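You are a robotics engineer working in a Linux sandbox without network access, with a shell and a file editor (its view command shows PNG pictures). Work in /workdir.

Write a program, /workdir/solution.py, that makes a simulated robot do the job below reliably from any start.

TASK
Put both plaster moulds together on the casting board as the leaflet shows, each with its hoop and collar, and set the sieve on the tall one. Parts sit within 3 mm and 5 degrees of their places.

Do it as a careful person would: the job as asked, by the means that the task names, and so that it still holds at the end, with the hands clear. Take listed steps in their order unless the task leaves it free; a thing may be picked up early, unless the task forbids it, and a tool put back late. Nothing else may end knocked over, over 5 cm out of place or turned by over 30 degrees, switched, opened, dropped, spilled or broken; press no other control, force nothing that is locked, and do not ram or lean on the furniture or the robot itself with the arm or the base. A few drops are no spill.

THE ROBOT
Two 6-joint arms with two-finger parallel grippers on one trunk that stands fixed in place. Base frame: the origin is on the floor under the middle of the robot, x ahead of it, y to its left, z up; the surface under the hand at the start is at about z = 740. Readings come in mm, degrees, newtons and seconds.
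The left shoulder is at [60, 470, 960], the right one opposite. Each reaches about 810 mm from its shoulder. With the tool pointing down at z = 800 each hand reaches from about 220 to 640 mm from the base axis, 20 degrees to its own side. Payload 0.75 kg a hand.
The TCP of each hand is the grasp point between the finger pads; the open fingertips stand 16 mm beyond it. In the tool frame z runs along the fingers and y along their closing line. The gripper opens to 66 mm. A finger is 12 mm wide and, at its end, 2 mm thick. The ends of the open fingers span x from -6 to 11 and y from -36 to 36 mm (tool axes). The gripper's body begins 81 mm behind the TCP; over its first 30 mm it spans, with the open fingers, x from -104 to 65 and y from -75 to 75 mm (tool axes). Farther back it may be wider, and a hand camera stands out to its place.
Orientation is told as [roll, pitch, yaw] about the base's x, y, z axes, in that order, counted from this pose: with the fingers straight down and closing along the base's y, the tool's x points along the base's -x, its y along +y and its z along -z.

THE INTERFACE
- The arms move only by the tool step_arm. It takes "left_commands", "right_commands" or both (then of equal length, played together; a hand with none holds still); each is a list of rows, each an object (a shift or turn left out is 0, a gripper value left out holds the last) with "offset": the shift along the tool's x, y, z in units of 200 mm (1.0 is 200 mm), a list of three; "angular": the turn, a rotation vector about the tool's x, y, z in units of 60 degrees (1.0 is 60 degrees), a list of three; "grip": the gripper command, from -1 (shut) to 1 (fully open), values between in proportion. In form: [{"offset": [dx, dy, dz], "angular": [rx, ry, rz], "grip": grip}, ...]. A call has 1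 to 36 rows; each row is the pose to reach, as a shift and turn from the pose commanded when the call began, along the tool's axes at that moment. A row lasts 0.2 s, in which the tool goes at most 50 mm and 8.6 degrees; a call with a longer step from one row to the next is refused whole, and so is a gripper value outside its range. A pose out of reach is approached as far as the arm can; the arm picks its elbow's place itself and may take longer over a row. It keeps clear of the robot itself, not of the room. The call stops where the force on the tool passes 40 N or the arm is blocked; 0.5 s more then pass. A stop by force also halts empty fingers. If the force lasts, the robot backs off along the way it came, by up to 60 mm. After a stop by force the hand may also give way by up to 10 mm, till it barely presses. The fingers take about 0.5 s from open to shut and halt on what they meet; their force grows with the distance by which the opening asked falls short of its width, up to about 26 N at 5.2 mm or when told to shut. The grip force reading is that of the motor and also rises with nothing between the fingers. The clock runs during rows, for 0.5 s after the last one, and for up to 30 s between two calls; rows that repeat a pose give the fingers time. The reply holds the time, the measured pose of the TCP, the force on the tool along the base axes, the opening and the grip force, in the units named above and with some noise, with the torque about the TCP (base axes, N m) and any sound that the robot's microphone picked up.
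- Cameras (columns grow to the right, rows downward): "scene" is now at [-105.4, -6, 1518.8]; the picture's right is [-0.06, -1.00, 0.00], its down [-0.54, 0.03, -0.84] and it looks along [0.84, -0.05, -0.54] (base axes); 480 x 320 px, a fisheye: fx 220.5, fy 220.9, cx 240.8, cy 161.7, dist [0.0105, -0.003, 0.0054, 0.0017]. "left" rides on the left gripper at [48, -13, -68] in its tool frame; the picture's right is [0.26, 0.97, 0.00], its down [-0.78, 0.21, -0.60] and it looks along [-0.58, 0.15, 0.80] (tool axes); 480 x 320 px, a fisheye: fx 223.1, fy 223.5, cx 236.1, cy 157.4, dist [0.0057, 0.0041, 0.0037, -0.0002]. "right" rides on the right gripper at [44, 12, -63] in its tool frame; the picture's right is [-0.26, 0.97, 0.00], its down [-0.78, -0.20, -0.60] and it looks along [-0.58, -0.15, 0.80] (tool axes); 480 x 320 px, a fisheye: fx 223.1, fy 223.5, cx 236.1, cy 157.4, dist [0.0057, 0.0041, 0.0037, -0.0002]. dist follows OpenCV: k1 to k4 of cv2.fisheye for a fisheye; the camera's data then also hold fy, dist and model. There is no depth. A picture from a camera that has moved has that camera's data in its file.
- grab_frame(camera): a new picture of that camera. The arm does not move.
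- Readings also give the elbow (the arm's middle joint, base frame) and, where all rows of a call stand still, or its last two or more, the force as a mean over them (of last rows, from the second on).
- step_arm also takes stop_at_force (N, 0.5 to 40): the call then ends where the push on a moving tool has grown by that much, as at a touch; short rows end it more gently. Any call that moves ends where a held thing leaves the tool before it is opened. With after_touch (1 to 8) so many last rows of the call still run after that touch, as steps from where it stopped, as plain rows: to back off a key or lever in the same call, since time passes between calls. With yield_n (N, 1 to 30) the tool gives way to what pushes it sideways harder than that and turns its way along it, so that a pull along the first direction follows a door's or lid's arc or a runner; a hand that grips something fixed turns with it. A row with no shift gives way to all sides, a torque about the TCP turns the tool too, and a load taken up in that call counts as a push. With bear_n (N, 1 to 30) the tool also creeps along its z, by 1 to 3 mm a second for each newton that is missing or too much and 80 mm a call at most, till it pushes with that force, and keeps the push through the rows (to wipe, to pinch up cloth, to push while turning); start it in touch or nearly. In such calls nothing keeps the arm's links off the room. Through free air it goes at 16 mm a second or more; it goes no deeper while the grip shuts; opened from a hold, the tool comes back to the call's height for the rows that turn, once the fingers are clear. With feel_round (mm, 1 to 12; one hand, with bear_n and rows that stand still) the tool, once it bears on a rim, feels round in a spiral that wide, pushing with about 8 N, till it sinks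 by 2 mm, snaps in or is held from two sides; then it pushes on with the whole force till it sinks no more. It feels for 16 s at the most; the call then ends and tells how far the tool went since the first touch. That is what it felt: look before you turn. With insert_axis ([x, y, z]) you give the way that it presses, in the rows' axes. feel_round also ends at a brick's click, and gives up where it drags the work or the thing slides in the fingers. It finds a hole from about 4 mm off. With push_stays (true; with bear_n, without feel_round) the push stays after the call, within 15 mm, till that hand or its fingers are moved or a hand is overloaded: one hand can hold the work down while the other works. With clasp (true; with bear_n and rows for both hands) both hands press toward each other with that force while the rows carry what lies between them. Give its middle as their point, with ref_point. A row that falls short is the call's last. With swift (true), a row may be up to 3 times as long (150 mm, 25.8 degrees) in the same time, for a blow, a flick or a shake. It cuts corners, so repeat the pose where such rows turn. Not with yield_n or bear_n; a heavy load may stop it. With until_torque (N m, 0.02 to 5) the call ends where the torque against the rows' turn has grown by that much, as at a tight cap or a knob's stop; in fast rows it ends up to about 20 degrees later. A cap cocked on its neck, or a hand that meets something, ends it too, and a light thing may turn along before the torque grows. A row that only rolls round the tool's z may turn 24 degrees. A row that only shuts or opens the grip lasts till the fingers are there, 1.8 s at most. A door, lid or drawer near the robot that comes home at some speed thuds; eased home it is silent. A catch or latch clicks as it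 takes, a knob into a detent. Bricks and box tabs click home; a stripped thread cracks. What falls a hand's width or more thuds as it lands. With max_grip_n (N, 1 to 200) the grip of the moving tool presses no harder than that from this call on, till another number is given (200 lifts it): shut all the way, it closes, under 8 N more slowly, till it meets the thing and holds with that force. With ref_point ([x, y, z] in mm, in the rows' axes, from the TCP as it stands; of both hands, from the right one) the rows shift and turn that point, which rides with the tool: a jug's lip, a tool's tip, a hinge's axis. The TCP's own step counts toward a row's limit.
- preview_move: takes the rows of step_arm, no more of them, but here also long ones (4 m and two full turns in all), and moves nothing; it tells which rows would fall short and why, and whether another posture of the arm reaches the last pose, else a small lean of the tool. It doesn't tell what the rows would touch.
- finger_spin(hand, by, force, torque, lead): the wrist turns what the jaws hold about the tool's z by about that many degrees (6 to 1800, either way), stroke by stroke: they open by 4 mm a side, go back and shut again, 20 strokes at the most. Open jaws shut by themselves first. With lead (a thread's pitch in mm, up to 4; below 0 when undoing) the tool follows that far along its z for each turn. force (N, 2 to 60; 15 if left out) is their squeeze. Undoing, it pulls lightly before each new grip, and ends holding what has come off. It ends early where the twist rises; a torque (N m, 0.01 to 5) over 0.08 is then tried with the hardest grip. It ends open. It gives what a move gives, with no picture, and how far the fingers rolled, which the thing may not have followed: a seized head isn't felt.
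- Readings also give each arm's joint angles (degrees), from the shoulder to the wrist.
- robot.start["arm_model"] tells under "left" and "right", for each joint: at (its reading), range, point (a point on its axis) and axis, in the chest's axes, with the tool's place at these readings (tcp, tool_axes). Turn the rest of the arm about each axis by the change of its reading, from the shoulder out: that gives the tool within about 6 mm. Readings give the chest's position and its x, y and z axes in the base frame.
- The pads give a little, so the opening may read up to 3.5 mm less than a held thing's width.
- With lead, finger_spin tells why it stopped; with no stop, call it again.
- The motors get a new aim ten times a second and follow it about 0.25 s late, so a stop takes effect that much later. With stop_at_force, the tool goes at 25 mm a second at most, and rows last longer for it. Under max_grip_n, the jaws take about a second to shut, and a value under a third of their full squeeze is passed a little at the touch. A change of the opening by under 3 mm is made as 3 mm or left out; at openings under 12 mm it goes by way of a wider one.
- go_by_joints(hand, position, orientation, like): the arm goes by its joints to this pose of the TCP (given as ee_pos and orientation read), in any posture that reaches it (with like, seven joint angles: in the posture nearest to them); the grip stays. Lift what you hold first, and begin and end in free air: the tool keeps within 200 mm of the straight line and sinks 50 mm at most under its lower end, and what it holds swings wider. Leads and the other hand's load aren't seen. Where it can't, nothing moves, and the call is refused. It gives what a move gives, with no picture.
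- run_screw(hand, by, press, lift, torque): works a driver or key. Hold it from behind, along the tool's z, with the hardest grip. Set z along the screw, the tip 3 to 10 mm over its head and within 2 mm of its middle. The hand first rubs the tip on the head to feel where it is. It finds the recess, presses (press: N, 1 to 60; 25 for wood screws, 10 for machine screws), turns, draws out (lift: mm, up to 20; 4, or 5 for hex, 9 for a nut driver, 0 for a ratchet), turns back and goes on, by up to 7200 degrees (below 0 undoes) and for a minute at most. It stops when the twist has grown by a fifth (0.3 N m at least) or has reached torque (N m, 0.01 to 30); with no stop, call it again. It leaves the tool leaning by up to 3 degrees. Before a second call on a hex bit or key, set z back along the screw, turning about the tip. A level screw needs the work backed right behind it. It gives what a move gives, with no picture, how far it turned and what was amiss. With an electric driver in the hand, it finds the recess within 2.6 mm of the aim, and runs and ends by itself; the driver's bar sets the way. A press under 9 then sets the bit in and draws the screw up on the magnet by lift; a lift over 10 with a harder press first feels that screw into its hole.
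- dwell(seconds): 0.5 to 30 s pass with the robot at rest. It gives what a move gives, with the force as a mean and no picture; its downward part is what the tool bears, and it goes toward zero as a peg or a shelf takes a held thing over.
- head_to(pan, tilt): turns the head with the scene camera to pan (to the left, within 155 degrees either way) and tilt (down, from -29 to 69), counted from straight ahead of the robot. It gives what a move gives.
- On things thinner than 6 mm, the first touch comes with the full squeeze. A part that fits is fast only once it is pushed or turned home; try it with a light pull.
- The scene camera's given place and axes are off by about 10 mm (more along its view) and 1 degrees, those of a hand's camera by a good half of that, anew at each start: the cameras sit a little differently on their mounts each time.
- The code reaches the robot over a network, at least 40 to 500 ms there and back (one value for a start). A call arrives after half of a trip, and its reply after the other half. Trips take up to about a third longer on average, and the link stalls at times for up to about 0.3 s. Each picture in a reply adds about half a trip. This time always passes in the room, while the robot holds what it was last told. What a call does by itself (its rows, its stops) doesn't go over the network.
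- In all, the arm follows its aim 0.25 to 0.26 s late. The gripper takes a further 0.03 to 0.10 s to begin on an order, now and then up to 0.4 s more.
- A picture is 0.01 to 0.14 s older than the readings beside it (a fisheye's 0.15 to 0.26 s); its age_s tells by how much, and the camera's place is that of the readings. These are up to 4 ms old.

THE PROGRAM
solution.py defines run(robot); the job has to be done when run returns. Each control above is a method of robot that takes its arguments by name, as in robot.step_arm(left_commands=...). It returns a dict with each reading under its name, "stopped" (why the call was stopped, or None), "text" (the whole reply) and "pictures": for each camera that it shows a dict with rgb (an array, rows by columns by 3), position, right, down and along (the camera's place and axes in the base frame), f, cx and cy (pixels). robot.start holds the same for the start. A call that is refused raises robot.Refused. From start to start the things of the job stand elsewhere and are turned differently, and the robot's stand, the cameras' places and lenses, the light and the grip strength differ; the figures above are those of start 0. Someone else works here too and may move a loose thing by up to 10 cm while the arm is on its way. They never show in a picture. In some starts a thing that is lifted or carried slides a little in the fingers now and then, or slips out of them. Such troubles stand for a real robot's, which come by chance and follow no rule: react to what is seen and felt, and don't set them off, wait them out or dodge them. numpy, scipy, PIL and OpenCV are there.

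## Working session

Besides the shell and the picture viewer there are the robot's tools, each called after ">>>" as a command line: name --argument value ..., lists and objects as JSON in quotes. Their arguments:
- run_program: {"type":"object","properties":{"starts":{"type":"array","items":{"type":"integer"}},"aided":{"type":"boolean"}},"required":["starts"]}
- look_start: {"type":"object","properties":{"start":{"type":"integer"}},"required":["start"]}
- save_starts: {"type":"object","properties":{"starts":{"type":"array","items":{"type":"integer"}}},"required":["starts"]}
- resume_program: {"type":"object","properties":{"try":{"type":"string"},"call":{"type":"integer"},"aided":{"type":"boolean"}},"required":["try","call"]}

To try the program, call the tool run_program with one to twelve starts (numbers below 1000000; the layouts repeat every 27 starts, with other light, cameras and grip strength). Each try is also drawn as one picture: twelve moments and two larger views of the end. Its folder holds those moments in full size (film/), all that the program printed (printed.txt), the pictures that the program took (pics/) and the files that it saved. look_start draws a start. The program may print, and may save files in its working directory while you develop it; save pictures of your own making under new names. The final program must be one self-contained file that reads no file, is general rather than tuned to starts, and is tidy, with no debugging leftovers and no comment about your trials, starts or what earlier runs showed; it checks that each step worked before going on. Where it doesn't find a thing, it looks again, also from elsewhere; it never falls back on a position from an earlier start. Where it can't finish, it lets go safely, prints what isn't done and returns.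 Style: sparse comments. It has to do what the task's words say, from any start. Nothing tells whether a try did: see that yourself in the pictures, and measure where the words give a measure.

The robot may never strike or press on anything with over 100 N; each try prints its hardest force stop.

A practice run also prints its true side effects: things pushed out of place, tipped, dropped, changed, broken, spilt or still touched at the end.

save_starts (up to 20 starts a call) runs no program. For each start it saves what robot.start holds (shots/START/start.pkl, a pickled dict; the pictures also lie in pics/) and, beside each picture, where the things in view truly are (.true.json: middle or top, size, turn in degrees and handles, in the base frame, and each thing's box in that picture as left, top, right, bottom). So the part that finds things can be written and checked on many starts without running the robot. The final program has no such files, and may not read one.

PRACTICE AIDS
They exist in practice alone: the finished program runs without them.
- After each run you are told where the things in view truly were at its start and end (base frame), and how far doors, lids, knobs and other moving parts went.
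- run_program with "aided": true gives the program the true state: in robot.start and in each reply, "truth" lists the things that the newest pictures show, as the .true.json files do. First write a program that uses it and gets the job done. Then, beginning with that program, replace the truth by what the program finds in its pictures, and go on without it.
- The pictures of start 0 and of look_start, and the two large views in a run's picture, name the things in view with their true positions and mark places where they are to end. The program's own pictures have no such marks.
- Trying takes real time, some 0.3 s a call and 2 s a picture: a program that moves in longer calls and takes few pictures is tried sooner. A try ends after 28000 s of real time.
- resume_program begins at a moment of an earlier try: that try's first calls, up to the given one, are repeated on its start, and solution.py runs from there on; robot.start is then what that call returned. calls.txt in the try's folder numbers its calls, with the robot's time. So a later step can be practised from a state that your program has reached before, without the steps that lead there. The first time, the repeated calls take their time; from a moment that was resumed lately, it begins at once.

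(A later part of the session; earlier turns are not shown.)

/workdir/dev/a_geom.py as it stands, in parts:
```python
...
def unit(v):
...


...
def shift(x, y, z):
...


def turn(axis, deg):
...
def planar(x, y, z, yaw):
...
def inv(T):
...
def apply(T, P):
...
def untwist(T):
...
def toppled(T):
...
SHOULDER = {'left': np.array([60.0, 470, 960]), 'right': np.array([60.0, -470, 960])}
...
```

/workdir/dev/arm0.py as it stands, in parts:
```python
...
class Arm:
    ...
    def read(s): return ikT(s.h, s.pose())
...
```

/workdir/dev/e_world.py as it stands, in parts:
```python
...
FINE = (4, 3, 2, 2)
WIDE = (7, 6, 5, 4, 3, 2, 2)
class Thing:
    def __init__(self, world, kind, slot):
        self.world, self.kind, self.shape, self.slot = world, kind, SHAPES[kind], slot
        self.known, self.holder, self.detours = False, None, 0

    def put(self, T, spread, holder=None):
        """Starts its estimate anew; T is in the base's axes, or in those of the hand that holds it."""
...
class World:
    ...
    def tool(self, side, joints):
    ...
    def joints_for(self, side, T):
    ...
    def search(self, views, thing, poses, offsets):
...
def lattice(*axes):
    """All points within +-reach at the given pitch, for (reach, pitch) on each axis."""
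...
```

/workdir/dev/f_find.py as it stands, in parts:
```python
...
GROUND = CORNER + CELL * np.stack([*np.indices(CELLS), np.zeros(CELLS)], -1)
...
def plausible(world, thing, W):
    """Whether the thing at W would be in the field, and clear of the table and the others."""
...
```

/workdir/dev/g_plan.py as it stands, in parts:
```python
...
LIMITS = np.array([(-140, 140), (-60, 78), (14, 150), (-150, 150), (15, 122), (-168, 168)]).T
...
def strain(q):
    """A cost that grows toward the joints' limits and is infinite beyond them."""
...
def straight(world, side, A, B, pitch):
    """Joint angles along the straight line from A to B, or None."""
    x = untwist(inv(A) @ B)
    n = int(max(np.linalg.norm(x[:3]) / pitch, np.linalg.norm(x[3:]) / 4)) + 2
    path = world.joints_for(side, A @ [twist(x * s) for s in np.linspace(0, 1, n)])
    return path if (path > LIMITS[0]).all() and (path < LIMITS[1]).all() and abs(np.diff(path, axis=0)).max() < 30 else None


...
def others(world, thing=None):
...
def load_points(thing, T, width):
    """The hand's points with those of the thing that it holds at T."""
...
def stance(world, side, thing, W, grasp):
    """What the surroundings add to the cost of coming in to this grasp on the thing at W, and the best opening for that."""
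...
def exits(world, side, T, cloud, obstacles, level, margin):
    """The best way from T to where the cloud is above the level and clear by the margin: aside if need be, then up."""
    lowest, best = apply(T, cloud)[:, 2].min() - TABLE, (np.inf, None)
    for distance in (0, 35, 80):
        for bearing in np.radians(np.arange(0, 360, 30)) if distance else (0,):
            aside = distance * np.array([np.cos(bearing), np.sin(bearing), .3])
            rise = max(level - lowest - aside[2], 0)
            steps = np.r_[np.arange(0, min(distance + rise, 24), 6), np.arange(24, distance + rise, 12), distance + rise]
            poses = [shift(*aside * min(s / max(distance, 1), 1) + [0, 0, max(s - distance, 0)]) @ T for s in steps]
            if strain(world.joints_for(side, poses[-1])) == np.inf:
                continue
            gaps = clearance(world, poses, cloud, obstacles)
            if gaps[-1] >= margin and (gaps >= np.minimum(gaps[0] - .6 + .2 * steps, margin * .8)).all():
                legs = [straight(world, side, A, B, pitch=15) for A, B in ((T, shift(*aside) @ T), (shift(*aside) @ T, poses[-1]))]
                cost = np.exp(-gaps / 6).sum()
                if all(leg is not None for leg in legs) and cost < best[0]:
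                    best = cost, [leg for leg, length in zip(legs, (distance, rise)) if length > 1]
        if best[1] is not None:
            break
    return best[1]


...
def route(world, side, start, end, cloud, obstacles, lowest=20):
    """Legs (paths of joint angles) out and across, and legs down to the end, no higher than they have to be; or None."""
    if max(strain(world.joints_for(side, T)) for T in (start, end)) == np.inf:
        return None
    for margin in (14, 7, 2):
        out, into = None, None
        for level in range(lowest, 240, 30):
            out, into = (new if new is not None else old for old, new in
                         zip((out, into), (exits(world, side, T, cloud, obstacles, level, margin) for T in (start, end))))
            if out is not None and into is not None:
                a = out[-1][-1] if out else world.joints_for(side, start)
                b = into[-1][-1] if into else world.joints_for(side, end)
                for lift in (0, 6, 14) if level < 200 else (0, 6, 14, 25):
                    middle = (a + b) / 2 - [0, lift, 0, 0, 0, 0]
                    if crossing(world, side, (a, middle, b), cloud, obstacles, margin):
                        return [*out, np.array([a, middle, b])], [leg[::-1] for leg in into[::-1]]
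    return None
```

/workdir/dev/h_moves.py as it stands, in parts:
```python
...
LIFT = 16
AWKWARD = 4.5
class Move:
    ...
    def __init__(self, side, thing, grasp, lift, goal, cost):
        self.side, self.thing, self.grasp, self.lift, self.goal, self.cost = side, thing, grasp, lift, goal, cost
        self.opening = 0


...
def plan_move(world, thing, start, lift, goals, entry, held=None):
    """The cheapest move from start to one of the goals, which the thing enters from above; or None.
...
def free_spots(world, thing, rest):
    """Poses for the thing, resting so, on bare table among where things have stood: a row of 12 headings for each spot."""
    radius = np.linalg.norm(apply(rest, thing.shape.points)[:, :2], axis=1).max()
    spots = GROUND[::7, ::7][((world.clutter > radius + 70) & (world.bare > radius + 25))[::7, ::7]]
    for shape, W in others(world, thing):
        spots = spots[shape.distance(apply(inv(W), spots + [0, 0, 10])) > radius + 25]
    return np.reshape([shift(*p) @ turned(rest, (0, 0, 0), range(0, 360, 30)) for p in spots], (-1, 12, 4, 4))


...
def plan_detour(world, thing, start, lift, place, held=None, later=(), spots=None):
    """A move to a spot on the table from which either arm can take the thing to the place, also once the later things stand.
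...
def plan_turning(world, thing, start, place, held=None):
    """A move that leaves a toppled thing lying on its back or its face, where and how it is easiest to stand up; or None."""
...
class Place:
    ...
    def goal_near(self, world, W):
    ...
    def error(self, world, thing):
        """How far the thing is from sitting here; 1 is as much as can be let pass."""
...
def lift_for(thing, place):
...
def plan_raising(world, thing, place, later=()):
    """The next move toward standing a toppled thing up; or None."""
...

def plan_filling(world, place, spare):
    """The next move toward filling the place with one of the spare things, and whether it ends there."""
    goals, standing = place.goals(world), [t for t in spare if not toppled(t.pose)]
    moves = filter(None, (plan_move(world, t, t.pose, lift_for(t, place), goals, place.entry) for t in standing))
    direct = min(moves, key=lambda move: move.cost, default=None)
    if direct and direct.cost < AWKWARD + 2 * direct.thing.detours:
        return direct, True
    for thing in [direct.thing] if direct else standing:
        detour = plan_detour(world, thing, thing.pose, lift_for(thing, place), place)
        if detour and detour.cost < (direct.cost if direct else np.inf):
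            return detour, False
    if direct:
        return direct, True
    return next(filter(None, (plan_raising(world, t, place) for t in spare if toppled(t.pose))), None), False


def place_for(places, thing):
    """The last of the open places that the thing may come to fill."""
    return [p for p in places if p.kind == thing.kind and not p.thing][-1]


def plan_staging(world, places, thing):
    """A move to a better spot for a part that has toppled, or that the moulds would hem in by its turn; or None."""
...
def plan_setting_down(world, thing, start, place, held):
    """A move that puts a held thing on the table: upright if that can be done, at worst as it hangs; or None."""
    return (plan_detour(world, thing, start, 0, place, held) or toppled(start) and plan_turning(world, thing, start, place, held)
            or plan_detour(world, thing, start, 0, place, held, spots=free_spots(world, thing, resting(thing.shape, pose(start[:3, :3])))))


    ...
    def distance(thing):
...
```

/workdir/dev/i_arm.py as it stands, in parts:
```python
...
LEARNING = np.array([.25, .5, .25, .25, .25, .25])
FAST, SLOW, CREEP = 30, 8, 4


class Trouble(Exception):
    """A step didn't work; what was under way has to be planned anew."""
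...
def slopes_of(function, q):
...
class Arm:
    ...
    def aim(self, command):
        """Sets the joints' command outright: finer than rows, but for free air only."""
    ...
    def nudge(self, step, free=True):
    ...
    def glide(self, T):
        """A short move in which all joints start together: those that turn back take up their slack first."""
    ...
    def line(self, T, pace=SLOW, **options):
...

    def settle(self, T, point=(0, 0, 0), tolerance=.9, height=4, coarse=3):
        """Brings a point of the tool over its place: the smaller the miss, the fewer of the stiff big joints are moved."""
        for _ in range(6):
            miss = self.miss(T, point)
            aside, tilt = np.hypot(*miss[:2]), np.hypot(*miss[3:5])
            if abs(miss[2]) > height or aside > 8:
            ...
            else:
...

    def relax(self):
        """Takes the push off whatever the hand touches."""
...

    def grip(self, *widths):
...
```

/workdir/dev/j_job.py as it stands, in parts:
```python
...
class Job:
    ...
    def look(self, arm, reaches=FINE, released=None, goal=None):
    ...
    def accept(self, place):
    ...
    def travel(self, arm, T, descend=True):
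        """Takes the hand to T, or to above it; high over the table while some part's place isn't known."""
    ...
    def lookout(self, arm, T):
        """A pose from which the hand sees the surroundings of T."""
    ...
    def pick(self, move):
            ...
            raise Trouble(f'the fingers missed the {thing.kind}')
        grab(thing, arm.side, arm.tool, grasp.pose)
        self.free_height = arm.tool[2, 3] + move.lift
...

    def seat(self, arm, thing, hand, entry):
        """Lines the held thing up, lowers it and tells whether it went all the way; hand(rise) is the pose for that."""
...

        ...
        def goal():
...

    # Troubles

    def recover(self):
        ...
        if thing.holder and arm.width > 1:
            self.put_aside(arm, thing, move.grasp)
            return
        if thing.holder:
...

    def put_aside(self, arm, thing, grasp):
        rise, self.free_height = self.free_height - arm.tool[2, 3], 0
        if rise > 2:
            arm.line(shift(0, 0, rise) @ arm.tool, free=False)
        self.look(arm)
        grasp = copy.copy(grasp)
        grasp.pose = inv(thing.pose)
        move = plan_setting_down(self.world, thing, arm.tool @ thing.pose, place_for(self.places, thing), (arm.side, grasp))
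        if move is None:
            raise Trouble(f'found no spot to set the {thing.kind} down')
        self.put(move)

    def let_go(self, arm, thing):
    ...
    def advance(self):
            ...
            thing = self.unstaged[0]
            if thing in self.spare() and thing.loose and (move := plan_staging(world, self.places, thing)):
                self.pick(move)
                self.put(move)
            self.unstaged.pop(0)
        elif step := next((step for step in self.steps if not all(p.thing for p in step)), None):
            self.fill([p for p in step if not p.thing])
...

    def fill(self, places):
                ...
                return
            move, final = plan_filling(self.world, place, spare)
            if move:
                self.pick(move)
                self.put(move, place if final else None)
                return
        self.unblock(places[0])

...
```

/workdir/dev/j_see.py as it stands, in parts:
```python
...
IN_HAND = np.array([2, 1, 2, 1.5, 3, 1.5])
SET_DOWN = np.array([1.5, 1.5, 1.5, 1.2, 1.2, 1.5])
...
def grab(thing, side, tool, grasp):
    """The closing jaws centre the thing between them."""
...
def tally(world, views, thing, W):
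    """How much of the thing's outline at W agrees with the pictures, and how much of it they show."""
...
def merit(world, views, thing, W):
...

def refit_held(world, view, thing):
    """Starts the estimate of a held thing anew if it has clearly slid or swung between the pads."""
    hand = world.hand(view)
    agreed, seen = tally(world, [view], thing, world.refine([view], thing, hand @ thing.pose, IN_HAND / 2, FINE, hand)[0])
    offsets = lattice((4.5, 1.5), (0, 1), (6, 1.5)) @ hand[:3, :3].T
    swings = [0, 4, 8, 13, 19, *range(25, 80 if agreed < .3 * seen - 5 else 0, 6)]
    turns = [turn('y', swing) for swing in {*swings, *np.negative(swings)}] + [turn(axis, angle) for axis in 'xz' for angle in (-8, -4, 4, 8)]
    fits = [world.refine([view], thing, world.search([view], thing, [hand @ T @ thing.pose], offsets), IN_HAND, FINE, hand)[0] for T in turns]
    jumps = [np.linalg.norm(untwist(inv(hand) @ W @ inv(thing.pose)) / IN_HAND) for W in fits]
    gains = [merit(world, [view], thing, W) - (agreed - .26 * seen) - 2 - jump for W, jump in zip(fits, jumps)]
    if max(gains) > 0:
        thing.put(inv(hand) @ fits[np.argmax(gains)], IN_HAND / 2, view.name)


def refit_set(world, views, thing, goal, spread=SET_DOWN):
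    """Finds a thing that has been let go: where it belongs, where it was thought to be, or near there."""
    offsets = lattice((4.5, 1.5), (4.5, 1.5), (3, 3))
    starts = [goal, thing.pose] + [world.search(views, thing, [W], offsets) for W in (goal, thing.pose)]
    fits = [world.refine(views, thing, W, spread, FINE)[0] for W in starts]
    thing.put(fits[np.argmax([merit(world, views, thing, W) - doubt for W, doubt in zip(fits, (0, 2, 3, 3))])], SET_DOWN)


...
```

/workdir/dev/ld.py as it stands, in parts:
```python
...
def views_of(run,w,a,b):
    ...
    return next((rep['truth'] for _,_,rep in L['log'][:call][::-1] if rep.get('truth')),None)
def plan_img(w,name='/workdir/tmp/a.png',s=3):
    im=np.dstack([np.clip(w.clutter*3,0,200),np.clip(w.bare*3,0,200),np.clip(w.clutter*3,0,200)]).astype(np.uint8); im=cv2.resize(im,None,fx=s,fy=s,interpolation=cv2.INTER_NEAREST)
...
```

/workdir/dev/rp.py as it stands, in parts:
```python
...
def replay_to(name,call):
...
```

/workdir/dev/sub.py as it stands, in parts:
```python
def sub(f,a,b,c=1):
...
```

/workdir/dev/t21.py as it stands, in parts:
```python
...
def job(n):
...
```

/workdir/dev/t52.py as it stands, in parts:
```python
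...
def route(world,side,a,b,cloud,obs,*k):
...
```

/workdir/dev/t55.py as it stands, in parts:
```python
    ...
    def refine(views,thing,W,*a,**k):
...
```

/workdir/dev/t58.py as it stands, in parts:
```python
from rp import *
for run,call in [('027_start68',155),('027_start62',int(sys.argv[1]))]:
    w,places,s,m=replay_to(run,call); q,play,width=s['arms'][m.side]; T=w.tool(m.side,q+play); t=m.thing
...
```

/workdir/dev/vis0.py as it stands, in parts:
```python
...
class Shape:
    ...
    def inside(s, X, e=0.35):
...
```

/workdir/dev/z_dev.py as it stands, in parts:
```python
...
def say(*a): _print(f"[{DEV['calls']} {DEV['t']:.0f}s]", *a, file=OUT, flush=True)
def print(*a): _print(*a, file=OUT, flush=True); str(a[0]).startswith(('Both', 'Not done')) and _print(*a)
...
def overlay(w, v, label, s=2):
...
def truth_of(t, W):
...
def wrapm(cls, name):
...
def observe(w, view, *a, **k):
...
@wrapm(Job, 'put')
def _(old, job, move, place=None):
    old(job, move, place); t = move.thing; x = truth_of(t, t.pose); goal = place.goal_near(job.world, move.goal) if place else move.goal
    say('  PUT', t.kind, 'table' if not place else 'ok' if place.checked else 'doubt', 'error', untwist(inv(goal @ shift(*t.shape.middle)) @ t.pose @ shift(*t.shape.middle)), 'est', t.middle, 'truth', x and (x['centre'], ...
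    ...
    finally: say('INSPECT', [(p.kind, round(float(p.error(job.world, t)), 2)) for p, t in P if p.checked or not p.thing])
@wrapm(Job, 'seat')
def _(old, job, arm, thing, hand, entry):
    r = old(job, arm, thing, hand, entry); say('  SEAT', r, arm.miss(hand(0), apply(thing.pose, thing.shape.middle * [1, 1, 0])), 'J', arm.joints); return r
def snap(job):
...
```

```bash
cd /workdir/dev; export OMP_NUM_THREADS=1 OPENBLAS_NUM_THREADS=1; cat > t59.py <<'EOF'
from rp import *
from z_dev import overlay
run=sys.argv[1]; c=int(sys.argv[2])
w,places,s,m=replay_to(run,c-1); t=m.thing
V=[v for v in views_of(run,w,c-1,c+25) if v.name==m.side][:5]
P=t.pose
print('in hand',untwist(P@m.grasp.pose))
ims=[]
for v in V:
    hand=w.hand(v); row=[]
    for a in range(-12,13,2):
        pivot=apply(P,[25,0,0])
        W=hand@P@shift(25,0,0)@turn('z',a)@shift(-25,0,0)
        W,_=w.refine([v],t,w.search([v],t,[W],lattice((1.5,.75),(.5,.5),(1.5,.75))@hand[:3,:3].T),np.array([1,.5,1,.7,1,.01]),FINE)
        ag,se=tally(w,[v],t,W); row.append(f'{a}:{ag:.0f}/{se:.0f}')
        if v is V[0] and a in (-8,0):
            t.put(inv(hand)@W,IN_HAND,m.side); ims.append(overlay(w,v,str(a),4)[300:1000,500:1350])
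    print(' '.join(row))
cv2.imwrite('/workdir/tmp/a.png',np.hstack(ims)[...,::-1])
EOF
python3 t59.py 027_start60 166
```

```text
in hand [ 0.8  0.   0.  -0.1 -0.1  0. ]
-12:54/187 -10:78/189 -8:81/196 -6:90/199 -4:89/200 -2:121/204 0:150/211 2:101/215 4:94/215 6:58/219 8:46/220 10:41/215 12:40/217
-12:51/186 -10:85/191 -8:105/199 -6:86/195 -4:146/207 -2:103/201 0:160/209 2:102/213 4:95/211 6:64/216 8:52/218 10:47/219 12:47/213
-12:62/188 -10:70/190 -8:79/196 -6:78/195 -4:140/207 -2:145/204 0:162/210 2:140/212 4:93/211 6:58/219 8:49/218 10:47/218 12:42/211
-12:63/186 -10:78/191 -8:84/196 -6:82/195 -4:144/206 -2:149/204 0:159/210 2:96/213 4:96/212 6:62/217 8:49/217 10:46/218 12:43/212
-12:61/186 -10:70/191 -8:78/193 -6:79/196 -4:95/201 -2:107/205 0:154/209 2:57/208 4:88/218 6:80/218 8:52/220 10:38/215 12:43/216
```

View /workdir/tmp/a.png

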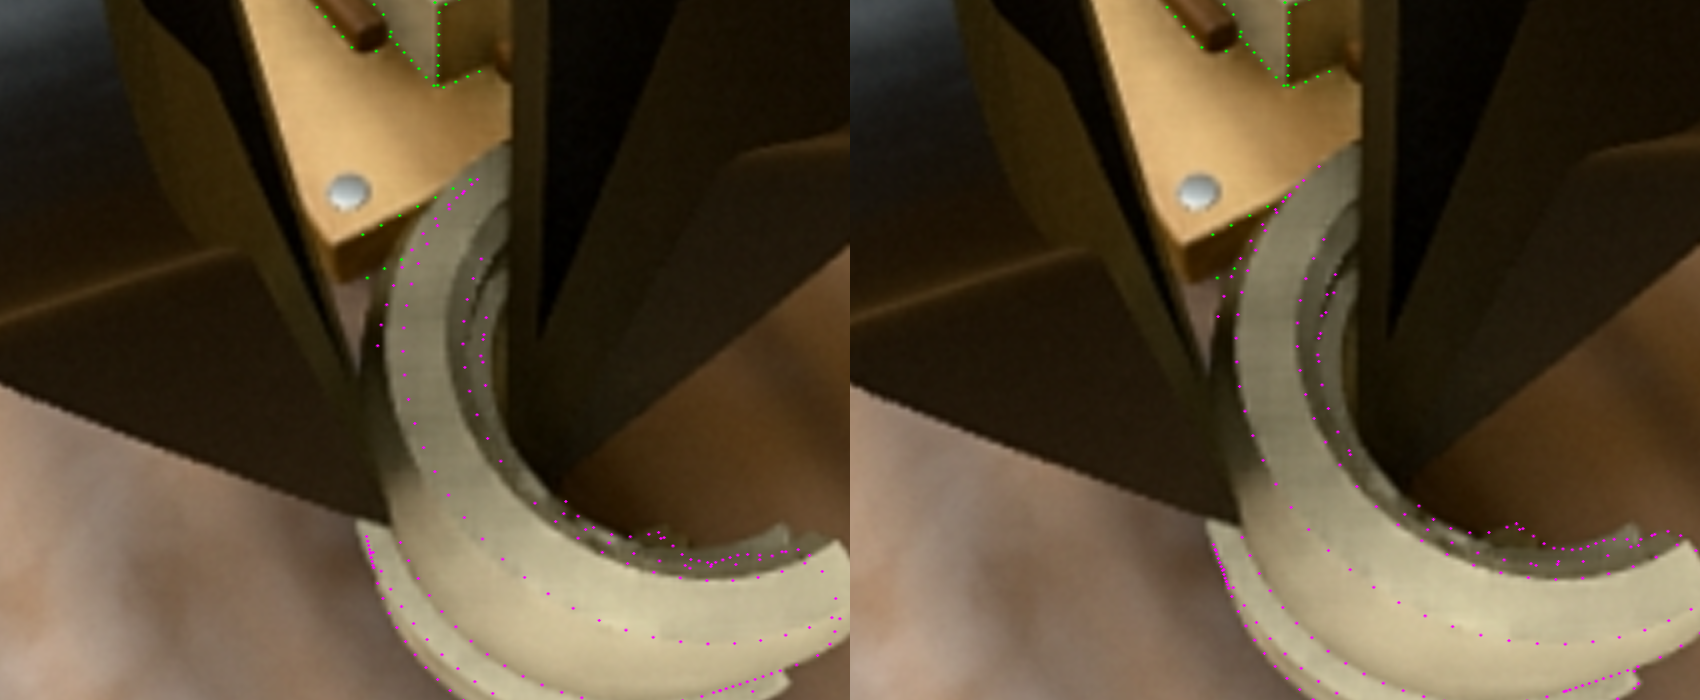

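```bash
cd /workdir/dev; export OMP_NUM_THREADS=1 OPENBLAS_NUM_THREADS=1; sed -i 's/shift(25,0,0)@turn(.z.,a)@shift(-25,0,0)/turn("z",a)/; s/np.array(\[1,.5,1,.7,1,.01\]),FINE)/np.array([1.5,1.5,1.5,1.5,1.5,.01]),FINE)/; s/\[300:1000,500:1350\]/[400:1280,700:1600]/' t59.py; python3 t59.py 027_start60 166
```

```text
in hand [ 0.8  0.   0.  -0.1 -0.1  0. ]
-12:131/197 -10:134/201 -8:137/203 -6:137/204 -4:139/207 -2:143/208 0:150/211 2:146/216 4:141/214 6:147/218 8:140/221 10:141/224 12:140/225
-12:131/193 -10:145/196 -8:148/200 -6:148/200 -4:151/205 -2:155/205 0:161/209 2:159/213 4:158/210 6:163/216 8:160/219 10:162/221 12:161/222
-12:141/193 -10:144/196 -8:146/198 -6:146/201 -4:150/205 -2:154/205 0:161/209 2:156/213 4:150/210 6:153/216 8:150/218 10:151/220 12:149/222
-12:140/193 -10:141/195 -8:143/199 -6:146/201 -4:147/204 -2:154/205 0:158/209 2:153/214 4:149/213 6:151/216 8:148/219 10:148/220 12:147/222
-12:142/199 -10:140/201 -8:141/202 -6:81/195 -4:146/205 -2:150/209 0:156/210 2:150/214 4:148/217 6:152/219 8:142/218 10:92/218 12:146/227
```

View /workdir/tmp/a.png

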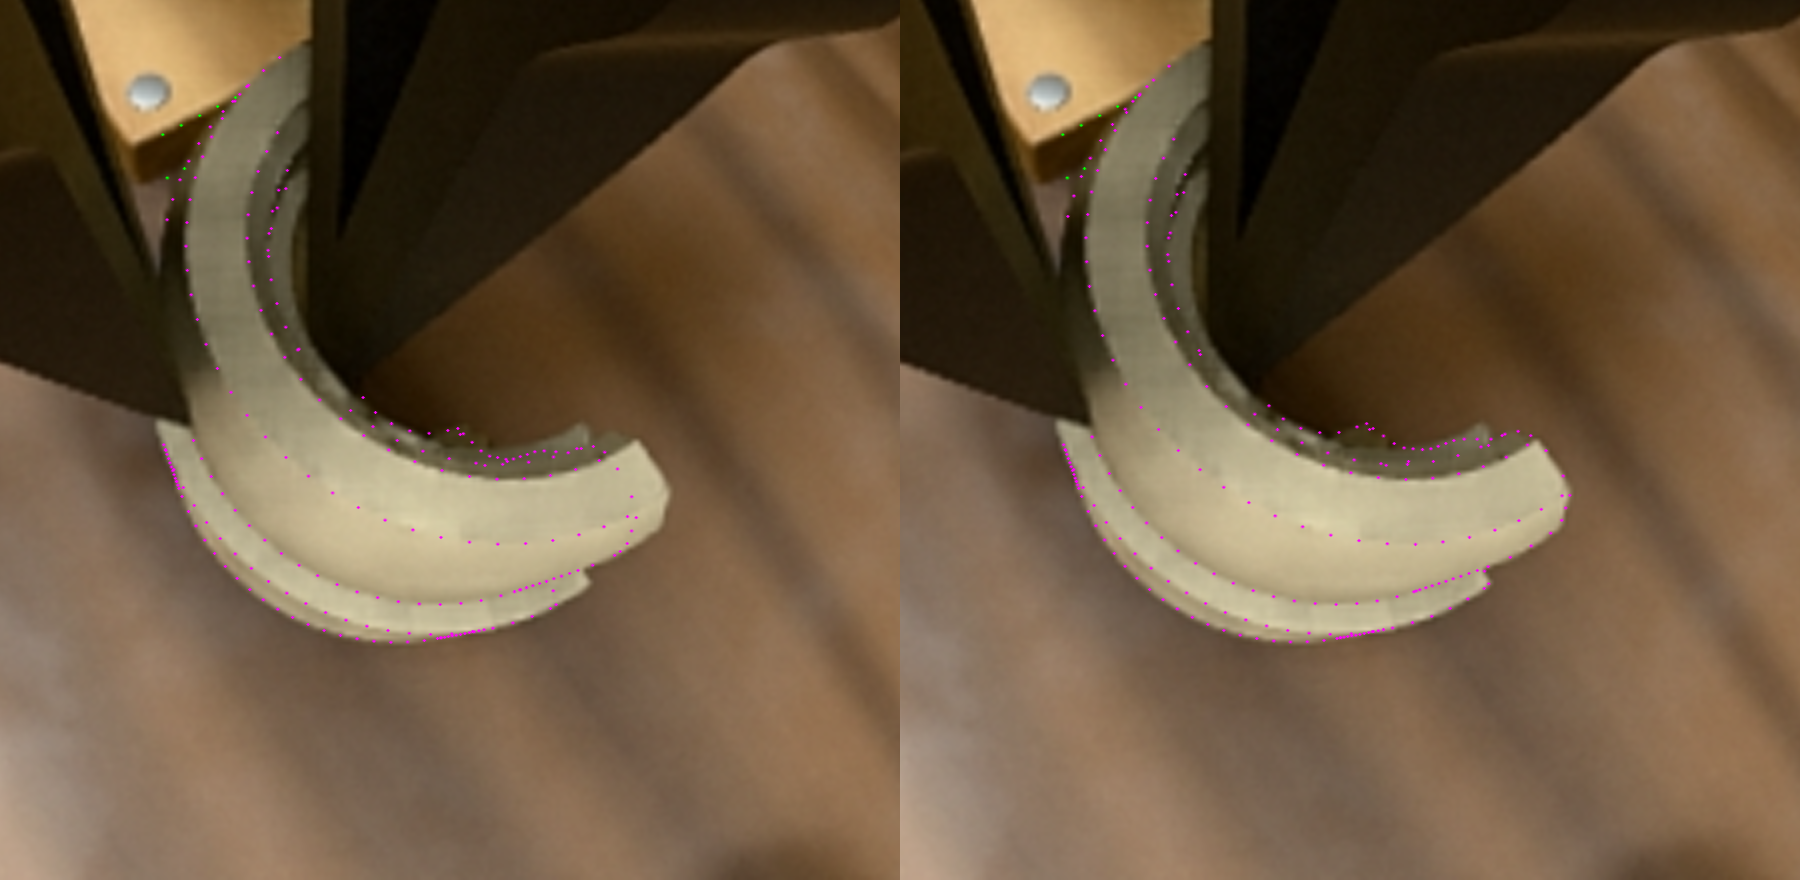

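```bash
cd /workdir/dev; export OMP_NUM_THREADS=1 OPENBLAS_NUM_THREADS=1; cp j_job.py ../tmp/j_job_027.py; cat > e1.py <<'EOF'
from sub import sub
# tracker
s=open('j_see.py').read(); a=s.index('def refit_held'); b=s.index('def refit_set')
s=s[:a]+'''def refit_held(world, view, thing):
    """Starts the estimate of a held thing anew if it has clearly slid or swung between the pads."""
    hand = world.hand(view)

    def fit(W, offsets=None):
        W = W if offsets is None else world.search([view], thing, [W], offsets @ hand[:3, :3].T)
        return world.refine([view], thing, W, IN_HAND, FINE, hand)[0]

    def worth(W):
        return merit(world, [view], thing, W) - np.linalg.norm(untwist(inv(hand) @ W @ inv(thing.pose)) / IN_HAND)
    agreed, seen = tally(world, [view], thing, world.refine([view], thing, hand @ thing.pose, IN_HAND / 2, FINE, hand)[0])
    swings = [0, 4, 8, 13, 19, *range(25, 80 if agreed < .3 * seen - 5 else 0, 6)]
    turns = [turn('y', swing) for swing in {*swings, *np.negative(swings)}] + [turn(axis, angle) for axis in 'xz' for angle in (-8, -4, 4, 8)]
    fits = [fit(hand @ T @ thing.pose, lattice((4.5, 1.5), (0, 1), (6, 1.5))) for T in turns]
    best = max([fit(hand @ thing.pose, lattice((1.5, .75), (.75, .75), (1.5, .75))), *fits], key=worth)
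    best = max([best, *(fit(best @ turn('z', yaw)) for yaw in (-9, -6, -3, 3, 6, 9))], key=worth)
    if worth(best) > agreed - .26 * seen + 2:
        thing.put(inv(hand) @ best, IN_HAND / 2, view.name)


'''+s[b:]
open('j_see.py','w').write(s)
# routes
sub('g_plan.py','''    return path if (path > LIMITS[0]).all() and (path < LIMITS[1]).all() and abs(np.diff(path, axis=0)).max() < 30 else None''',
'''    inside = (path > np.minimum(LIMITS[0], path[0] - 1)) & (path < np.maximum(LIMITS[1], path[0] + 1))
    return path if inside.all() and abs(np.diff(path, axis=0)).max() < 30 else None''')
sub('g_plan.py','''            if strain(world.joints_for(side, poses[-1])) == np.inf:
                continue
''','''            cost = strain(world.joints_for(side, poses[-1]))
            if cost >= best[0]:
                continue
''')
sub('g_plan.py','''                cost = np.exp(-gaps / 6).sum()''','''                cost = cost + np.exp(-gaps / 6).sum()''')
sub('g_plan.py','''    if max(strain(world.joints_for(side, T)) for T in (start, end)) == np.inf:''','''    if strain(world.joints_for(side, end)) == np.inf:''')
# moves
sub('h_moves.py','''        self.opening = 0
''','''        self.opening, self.place, self.aim = 0, None, np.zeros(3)

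    @property
    def entry(self):
        return self.place.entry if self.place else LIFT

    @property
    def end(self):
        """The goal by the newest estimate."""
        return self.place.goal_near(self.thing.world, self.goal) if self.place else self.goal

    def hand(self, rise, outward=.7):
        """The tool's pose that holds the thing so far above its end, and a mould's piece so far out from the axis."""
        outward *= bool(self.place and self.thing.shape.sector)
        return shift(*self.aim + [0, 0, rise]) @ self.end @ shift(outward, 0, 0) @ inv(self.thing.pose)
''')
sub('h_moves.py','''    spots = GROUND[::7, ::7][((world.clutter > radius + 70) & (world.bare > radius + 25))[::7, ::7]]
    for shape, W in others(world, thing):
        spots = spots[shape.distance(apply(inv(W), spots + [0, 0, 10])) > radius + 25]
''','''    for margin in (25, 15, 5):
        spots = GROUND[::7, ::7][((world.clutter > radius + 20 + 2 * margin) & (world.bare > radius + margin))[::7, ::7]]
        for shape, W in others(world, thing):
            spots = spots[shape.distance(apply(inv(W), spots + [0, 0, 10])) > radius + margin]
        if len(spots) > 5:
            break
''')
sub('h_moves.py','''    """A move that puts a held thing on the table: upright if that can be done, at worst as it hangs; or None."""
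    return (plan_detour(world, thing, start, 0, place, held) or toppled(start) and plan_turning(world, thing, start, place, held)
''','''    """A move that puts a held thing on the table: upright if that can be done, at worst as it hangs; or None."""
    return (plan_detour(world, thing, start, 0, place, held) or toppled(start) and plan_turning(world, thing, start, place, held)
            or plausible(world, thing, thing.home) and plan_move(world, thing, start, 0, [thing.home], LIFT, held)
''')
sub('e_world.py','self.known, self.holder, self.detours = False, None, 0','self.known, self.holder, self.home, self.detours = False, None, None, 0')
# arm
s=open('i_arm.py').read(); a=s.index('    def settle'); b=s.index('    def relax')
s=s[:a]+'''    def step_toward(self, T, point, used):
        """The change of the used joints that does most to bring a point of the tool to its place."""
        weights, step = np.array([1, 1, 1 if 1 in used else .1, .7, .7, 1]), np.zeros(6)
        J = slopes_of(lambda q: self.miss(T, point, q), self.joints)[:, used] * weights[:, None]
        step[used] = -np.linalg.solve(J.T @ J + .02 * np.eye(len(used)), J.T @ (self.miss(T, point) * weights))
        return step

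    def settle(self, T, point=(0, 0, 0), tolerance=.9, height=4, coarse=3):
        """Brings a point of the tool over its place: the smaller the miss, the fewer of the stiff big joints are moved."""
        for _ in range(6):
            miss = self.miss(T, point)
            aside, tilt = np.hypot(*miss[:2]), np.hypot(*miss[3:5])
            if abs(miss[2]) > height or aside > 8:
                used = [0, 1, 2, *WRIST]
            elif aside > coarse or tilt > coarse / 2:
                used = [0, 2, *WRIST]
            elif aside > tolerance or abs(miss[5]) > tolerance:
                used = WRIST
            else:
                return
            self.nudge(self.step_toward(T, point, used))

'''+s[b:]
s=s.replace('FAST, SLOW, CREEP = 30, 8, 4','FAST, SLOW, CREEP = 30, 8, 4\nWRIST = [3, 4, 5]')
open('i_arm.py','w').write(s)
# job
s=open('j_job.py').read(); a=s.index('    def seat('); b=s.index('    # Troubles')
s=s[:a]+'''    def lower(self, arm, move):
        """Lines the held thing up, lowers it and tells whether it went all the way."""
        thing, hand, entry = move.thing, move.hand, move.entry
        self.look(arm)
        arm.glide(hand(entry))
        arm.settle(hand(entry), thing.foot)
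        self.look(arm)
        arm.settle(hand(entry), thing.foot)
        deep = entry > 25
        for rise in (entry - 17, 0) if deep else (0,):
            arm.glide(shift(0, 0, arm.miss(hand(rise + 2.5), thing.foot)[2]) @ arm.tool)
            if not rise and arm.miss(hand(0), thing.foot)[2] < .5:
                arm.line(shift(0, 0, arm.miss(hand(-2), thing.foot)[2]) @ arm.tool, CREEP, free=False)
            self.look(arm)
            miss = arm.miss(hand(rise), thing.foot)
            if miss[2] < (-8 if rise else -3) or np.hypot(*miss[3:5]) > (8 if deep else 4.5):
                return False
        return True

    def seat(self, arm, move):
        """Pressing down slides a thing away from the arm, so it is aimed a little short, and more aside after each miss."""
        T, shallow = move.hand(0), bool(move.place and move.entry < 25)
        move.aim[:2] = -shallow * (.5 * unit(T[:2, 3] - SHOULDER[arm.side][:2]) + 1.2 * T[:2, 2])
        for _ in range(5):
            if self.lower(arm, move):
                move.aim[:] = 0
                return arm.relax()
            move.aim[:2] += .7 * shallow * unit(arm.miss(move.hand(0), move.thing.foot)[:2] - move.aim[:2])
            arm.line(shift(0, 0, arm.miss(move.hand(move.entry + 3), (0, 0, 0))[2]) @ arm.tool, free=False)
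        raise Trouble(f'the {move.thing.kind} does not go in')

    def true_up(self, arm, move):
        """Pushes a mould's piece in against the foot's boss, and slides the sieve to the middle of its wide seat."""
        thing = move.thing
        if thing.shape.sector:
            arm.nudge(arm.step_toward(shift(*-2.5 * move.end[:3, 0]) @ arm.tool, thing.foot, WRIST), free=False)
        for _ in range(3 if thing.kind == 'sieve' else 0):
            if np.hypot(*arm.miss(move.hand(0), thing.foot)[:2]) > 1.2:
                arm.settle(move.hand(0), thing.foot, tolerance=.7, coarse=4.5)
                self.look(arm)

    def release(self, arm, move):
        """Lets go, backs off and looks at how the thing stands."""
        world, thing, place = self.world, move.thing, move.place
        move.opening = stance(world, arm.side, thing, move.end, move.grasp)[1]
        thing.put(arm.tool @ thing.pose, SET_DOWN)
        thing.detours += not place
        if place:
            place.thing, place.checked = thing, False
        arm.grip(move.opening)
        above = self.lookout(arm, arm.tool)
        arm.line(arm.tool @ move.grasp.way[-1])
        self.move = self.attempt = None
        if above is not None:
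            self.travel(arm, above)
            arm.grip(66)
        agreed, seen = tally(world, [self.look(arm, released=thing, goal=move.end)], thing, None)
        if place and not thing.known:
            place.thing = None
        elif place and agreed > .4 * seen + 5 and place.error(world, thing) < .8:
            self.accept(place)

    def put(self, move):
        arm = self.arms[move.side]
        self.move, self.attempt = move, (arm.side, move.hand(0))
        self.travel(arm, move.hand(move.entry + 5, 5), descend=False)
        self.look(arm, WIDE)
        self.travel(arm, move.hand(move.entry + 5, 5))
        self.free_height = move.hand(move.entry + 3)[2, 3]
        self.seat(arm, move)
        if move.place:
            self.true_up(arm, move)
        self.release(arm, move)

    def carry_out(self, move):
        self.pick(move)
        self.put(move)

'''+s[b:]
open('j_job.py','w').write(s)
sub('j_job.py','''        grab(thing, arm.side, arm.tool, grasp.pose)''','''        if thing.loose or thing.home is None:
            thing.home = thing.pose
        grab(thing, arm.side, arm.tool, grasp.pose)''')
sub('j_job.py','''            self.put_aside(arm, thing, move.grasp)
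''','''            self.put_aside(arm, move)
''')
sub('j_job.py','''    def put_aside(self, arm, thing, grasp):
        rise, self.free_height = self.free_height - arm.tool[2, 3], 0
''','''    def put_aside(self, arm, move):
        """Sets the held thing on the table, to be taken anew; with no spot for it, the move is tried again."""
        thing, rise, self.free_height = move.thing, self.free_height - arm.tool[2, 3], 0
''')
sub('j_job.py','''        grasp = copy.copy(grasp)
        grasp.pose = inv(thing.pose)
        move = plan_setting_down(self.world, thing, arm.tool @ thing.pose, place_for(self.places, thing), (arm.side, grasp))
        if move is None:
            raise Trouble(f'found no spot to set the {thing.kind} down')
        self.put(move)
''','''        grasp = copy.copy(move.grasp)
        grasp.pose = inv(thing.pose)
        self.put(plan_setting_down(self.world, thing, arm.tool @ thing.pose, place_for(self.places, thing), (arm.side, grasp)) or move)
''')
sub('j_job.py','''(move := plan_staging(world, self.places, thing)):
                self.pick(move)
                self.put(move)
''','''(move := plan_staging(world, self.places, thing)):
                self.carry_out(move)
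''')
sub('j_job.py','''            move, final = plan_filling(self.world, place, spare)
            if move:
                self.pick(move)
                self.put(move, place if final else None)
                return
''','''            if move := plan_filling(self.world, place, spare):
                return self.carry_out(move)
''')
sub('j_job.py','''            self.pick(move)
            self.put(move)
            return
        for thing in wanted''','''            return self.carry_out(move)
        for thing in wanted''')
s=open('h_moves.py').read(); a=s.index('def plan_filling'); b=s.index('def place_for')
s=s[:a]+'''def plan_filling(world, place, spare):
    """The next move toward filling the place with one of the spare things; or None."""
    goals, standing = place.goals(world), [t for t in spare if not toppled(t.pose)]
    moves = filter(None, (plan_move(world, t, t.pose, lift_for(t, place), goals, place.entry) for t in standing))
    direct = min(moves, key=lambda move: move.cost, default=None)
    if direct:
        direct.place = place
        if direct.cost < AWKWARD + 2 * direct.thing.detours:
            return direct
    for thing in [direct.thing] if direct else standing:
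        detour = plan_detour(world, thing, thing.pose, lift_for(thing, place), place)
        if detour and detour.cost < (direct.cost if direct else np.inf):
            return detour
    return direct or next(filter(None, (plan_raising(world, t, place) for t in spare if toppled(t.pose))), None)


'''+s[b:]
open('h_moves.py','w').write(s)
# dev hooks
sub('z_dev.py','''def _(old, job, move, place=None):
    old(job, move, place); t = move.thing; x = truth_of(t, t.pose); goal = place.goal_near(job.world, move.goal) if place else move.goal''','''def _(old, job, move):
    old(job, move); t = move.thing; x = truth_of(t, t.pose); place = move.place; goal = move.end''')
sub('z_dev.py','''@wrapm(Job, 'seat')
def _(old, job, arm, thing, hand, entry):
    r = old(job, arm, thing, hand, entry); say('  SEAT', r, arm.miss(hand(0), apply(thing.pose, thing.shape.middle * [1, 1, 0])), 'J', arm.joints); return r''','''@wrapm(Job, 'lower')
def _(old, job, arm, move):
    r = old(job, arm, move); say('  SEAT', r, arm.miss(move.hand(0), move.thing.foot) - np.r_[move.aim, 0, 0, 0], 'J', arm.joints, 'aim', move.aim[:2]); return r
@wrapm(Job, 'true_up')
def _(old, job, arm, move):
    f = lambda: arm.miss(move.hand(0, 0), move.thing.foot)[:3] @ move.end[:3, :3]
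    a = f(); old(job, arm, move)
    if move.thing.shape.sector: say('  SNUG', -a, -f())''')
EOF
python3 e1.py; grep -n "plan_filling" t*.py; cat t21.py; cat build.py
```

```text
t21.py:40:            m,final=plan_filling(w,p,cand)
t52.py:9:        m,final=plan_filling(w,p,cand); m.thing.put(m.goal,STANDING)
t52.py:21:print(plan_filling(w,p,cand))
from h_moves import *
from devkit import *
import pickle,json,sys,time
from multiprocessing import Pool
np.set_printoptions(suppress=True,linewidth=200,precision=1)
def world_of(n):
    s=pickle.load(open(f'../shots/{n}/start.pkl','rb')); TT={}
    for c in ('scene','left','right'):
        for t in json.load(open(f'../shots/{n}/pics/000_{c}.true.json'))['things']:
            if t['name'] in KIND: TT[tuple(t['centre'])]=t
    truth=[(KIND[t['name']],true_pose(t)) for t in TT.values()]
    w=World(['board','fingers','fingers']+[k for k,_ in truth]); v=View('scene',s['pictures']['scene']); b=w.board
    W=w.search([v],b,[planar(500,0,TABLE,0)],lattice((130,4),(160,4),(0,1)))
    b.put(planar(round((W[0,3]-25)/50)*50+25,round(W[1,3]/50)*50,TABLE,0),STANDING)
    for t,(k,T) in zip(w.parts,truth): t.put(T,STANDING)
    for x,y in sorted(itertools.product((475,525,575),(-50,0,50,100)),key=lambda p:np.hypot(*(W[:2,3]-p))):
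        b.put(planar(x,y,TABLE,0),STANDING)
        if min(b.shape.distance(apply(inv(b.pose),apply(t.pose,t.shape.points))).min() for t in w.parts)>0: break
    bx,by=b.pose[:2,3]; X,Y=GROUND[...,0]-bx,GROUND[...,1]-by
    w.clutter=ndimage.distance_transform_edt(~((X>235)&(abs(Y)<180)|(Y>690)|(Y<-660)))*CELL
    field = np.ones(CELLS, np.uint8)
    cells = np.vstack([apply(t.pose, t.shape.points) - CORNER for t in w.standing()])[:, 1::-1] / CELL
    cv2.fillConvexPoly(field, cv2.convexHull(cells.astype(np.int32)), 0)
    w.bare = ndimage.distance_transform_edt((X>-235)&(w.clutter>0) & (ndimage.distance_transform_edt(field) * CELL < 90)) * CELL
    return w
DEBUG=1
def desc(w,m):
    T=m.goal@m.grasp.pose; return f'{m.side[0]}{np.degrees(np.arccos(-T[2,2])):.0f}{"c" if m.thing.kind=="quarter" and m.grasp.width>50 else ""}/{m.cost:.1f}'+(lambda a:f'!{a:.0f}' if a<27 else '')(min(w.joints_for(m.side,shift(0,0,19)@U)[2] for U in (T,m.thing.pose@m.grasp.pose)))
def job(n):
    w=world_of(n); t0=time.time(); s=f'{n:2d} {w.board.pose[:2,3]} {len(w.parts)} '; places=[p for st in leaflet() for p in st]
    for t in w.parts:
        m=plan_staging(w,places,t)
        if m: s+=f' STAGE {t.kind[:2]}:{desc(w,m)}'; t.put(m.goal,STANDING)
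    for p in places:
        if not all(q.thing for q in p.supports): s+=' SKIP'; continue
        cand=[t for t in w.parts if t.kind==p.kind and all(t is not q.thing for q in places)]
        if not cand: s+=' none'; continue
        s+=' '+p.kind[:2]+':'
        for _ in range(3):
            m,final=plan_filling(w,p,cand)
            if not m: s+='FAIL'; DEBUG and __import__('t22').why(w,cand[0],p.goals(w),p.entry); cand[0].put(p.goals(w)[0],STANDING); p.thing=cand[0]; break
            s+=desc(w,m) if final else f'[via {desc(w,m)}]'; m.thing.put(m.goal,STANDING)
            if final: p.thing=m.thing; s+='v'+''.join(str(len(vantages(w,h,m.thing.middle))) for h in SIDES); break
    return s+f' {time.time()-t0:.0f}s'
if __name__=='__main__':
    for s in Pool(2).imap(job,[int(a) for a in sys.argv[1:]]): print(s,flush=True)
import sys,re
mods='a_geom b_shape c_par d_view e_world f_find g_plan h_moves i_arm j_see j_job'.split()+([] if 'final' in sys.argv else ['devkit','z_dev']+sys.argv[1:])
out=''
for m in mods:
    s=re.sub(r'^from ([a-z]_\w+|devkit) import \*\n','',open(f'/workdir/dev/{m}.py').read(),flags=re.M)
    out+=('\n#DEV\n' if m=='devkit' else '')+s
open('/workdir/solution.py','w').write(out)
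```

```bash
cd /workdir/dev; export OMP_NUM_THREADS=1 OPENBLAS_NUM_THREADS=1; sed -i 's/m,final=plan_filling(w,p,cand)$/m=plan_filling(w,p,cand); final=m and m.place/' t21.py; timeout 500 python3 t21.py 0 8 14 20 2>&1 | cut -c1-330; cat > t60.py <<'EOF'
from rp import *
for run,call in [('027_start68',155),('027_start62',143)]:
    w,places,s,m=replay_to(run,call); q,play,width=s['arms'][m.side]; T=w.tool(m.side,q+play); t=m.thing
    cloud=load_points(t,t.pose,width); r=route(w,m.side,T,m.hand(19,5),cloud,others(w)); print(r and [[l[[0,-1]] for l in x] for x in r])
    g=copy.copy(m.grasp); g.pose=inv(t.pose); t.home=planar(662,316,740,0)
    mv=plan_setting_down(w,t,T@t.pose,place_for(places,t),(m.side,g)); print(mv and (mv.goal[:3,3],mv.cost))
w,places,s,m=replay_to('027_start60',165); t=m.thing; P=t.pose
v=views_of('027_start60',w,165,167)[0]; t0=time.time(); observe(w,v); print(untwist(inv(P)@t.pose),time.time()-t0)
EOF
python3 t60.py
```

```text
 0 [475.  50.] 13  vf:l5/2.3v31 ef:r20/3.1v22 ha:r15/1.7v22 ha:r15/2.1v22 qu:l10/0.8v31 qu:l10/0.7v31 qu:l0/0.8v31 qu:l5/1.1v30 bh:r10/3.7v22 rh:[via l15/5.4]l5/1.8v31 ec:r20/3.0v22 vc:l10/1.8v31 si:[via r5/2.7]l10/1.0v20 25s
 8 [575.  50.] 13  vf:l25/4.1v20 ef:r30/5.6v12 ha:r30/4.0v11 ha:r30/4.3v12 qu:l30/4.2v20 qu:l20/3.6v20 qu:l15/3.2v20 qu:l20/1.9v20 bh:r40/6.2v11 rh:l25/3.2v20 ec:r35/5.1v11 vc:l20/2.5v20 si:[via r10/3.5]l25/2.3v20 16s
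14 [575.  50.] 13  vf:l20/3.4v20 ef:r30/5.5v12 ha:r30/3.8v11 ha:r30/3.9v12 qu:l30/3.3v20 qu:l25/2.8v20 qu:l20/1.9v20 qu:l15/2.2v20 bh:[via r15/6.3]r40/5.1v11 rh:[via l15/5.7]l20/3.9v20 ec:r35/4.9v11 vc:l25/2.6v20 si:[via r10/3.5]l25/2.3v20 18s
20 [475. -50.] 13  vf:l20/3.2v22 ef:r5/2.0v13 ha:r10/0.9v13 ha:r0/0.5v13 qu:l25/2.8v22 qu:r25/2.9v22 qu:l15/2.0v22 qu:[via r0/2.6]l15/1.4v22 bh:r5/1.9v13 rh:l5/3.4v22 ec:r25/3.9v13 vc:l20/2.4v22 si:r30/3.0v22 7s
[[array([[37.4, 77.6, 12.9, -5.8, 58.1, 11.1],
       [37.9, 62.4, 40.7, -7.1, 45.6, 13.1]]), array([[ 37.9,  62.4,  40.7,  -7.1,  45.6,  13.1],
       [ 40.5,  55.8,  55.6, -10.9,  37.8,  18.8]])], [array([[ 40.5,  55.8,  55.6, -10.9,  37.8,  18.8],
       [ 39.8,  65. ,  39.9,  -9.1,  44.2,  16.3]])]]
(array([ 396., -162.,  740.]), np.float64(6.849111241805349))
[[array([[-36.3,  62.8,  47.4,   7.5,  49.6, -20. ],
       [-38.5,  55.8,  58.9,   9. ,  45.6, -23.7]]), array([[-38.5,  55.8,  58.9,   9. ,  45.6, -23.7],
       [-36.8,  54.3,  61.6,   8.9,  44.3, -22. ]])], [array([[-36.8,  54.3,  61.6,   8.9,  44.3, -22. ],
       [-36.4,  62.6,  47.6,   7.9,  49.8, -20.3]])]]
(array([396., 192., 740.]), np.float64(4.776260160624095))
[ 1.   1.3  0.5 -0.3  1.1 -0.5] 0.5246777534484863
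```

```bash
cd /workdir/dev; python3 build.py; python3 -c "import ast;ast.parse(open('../solution.py').read())"
```

```text
(no output)
```

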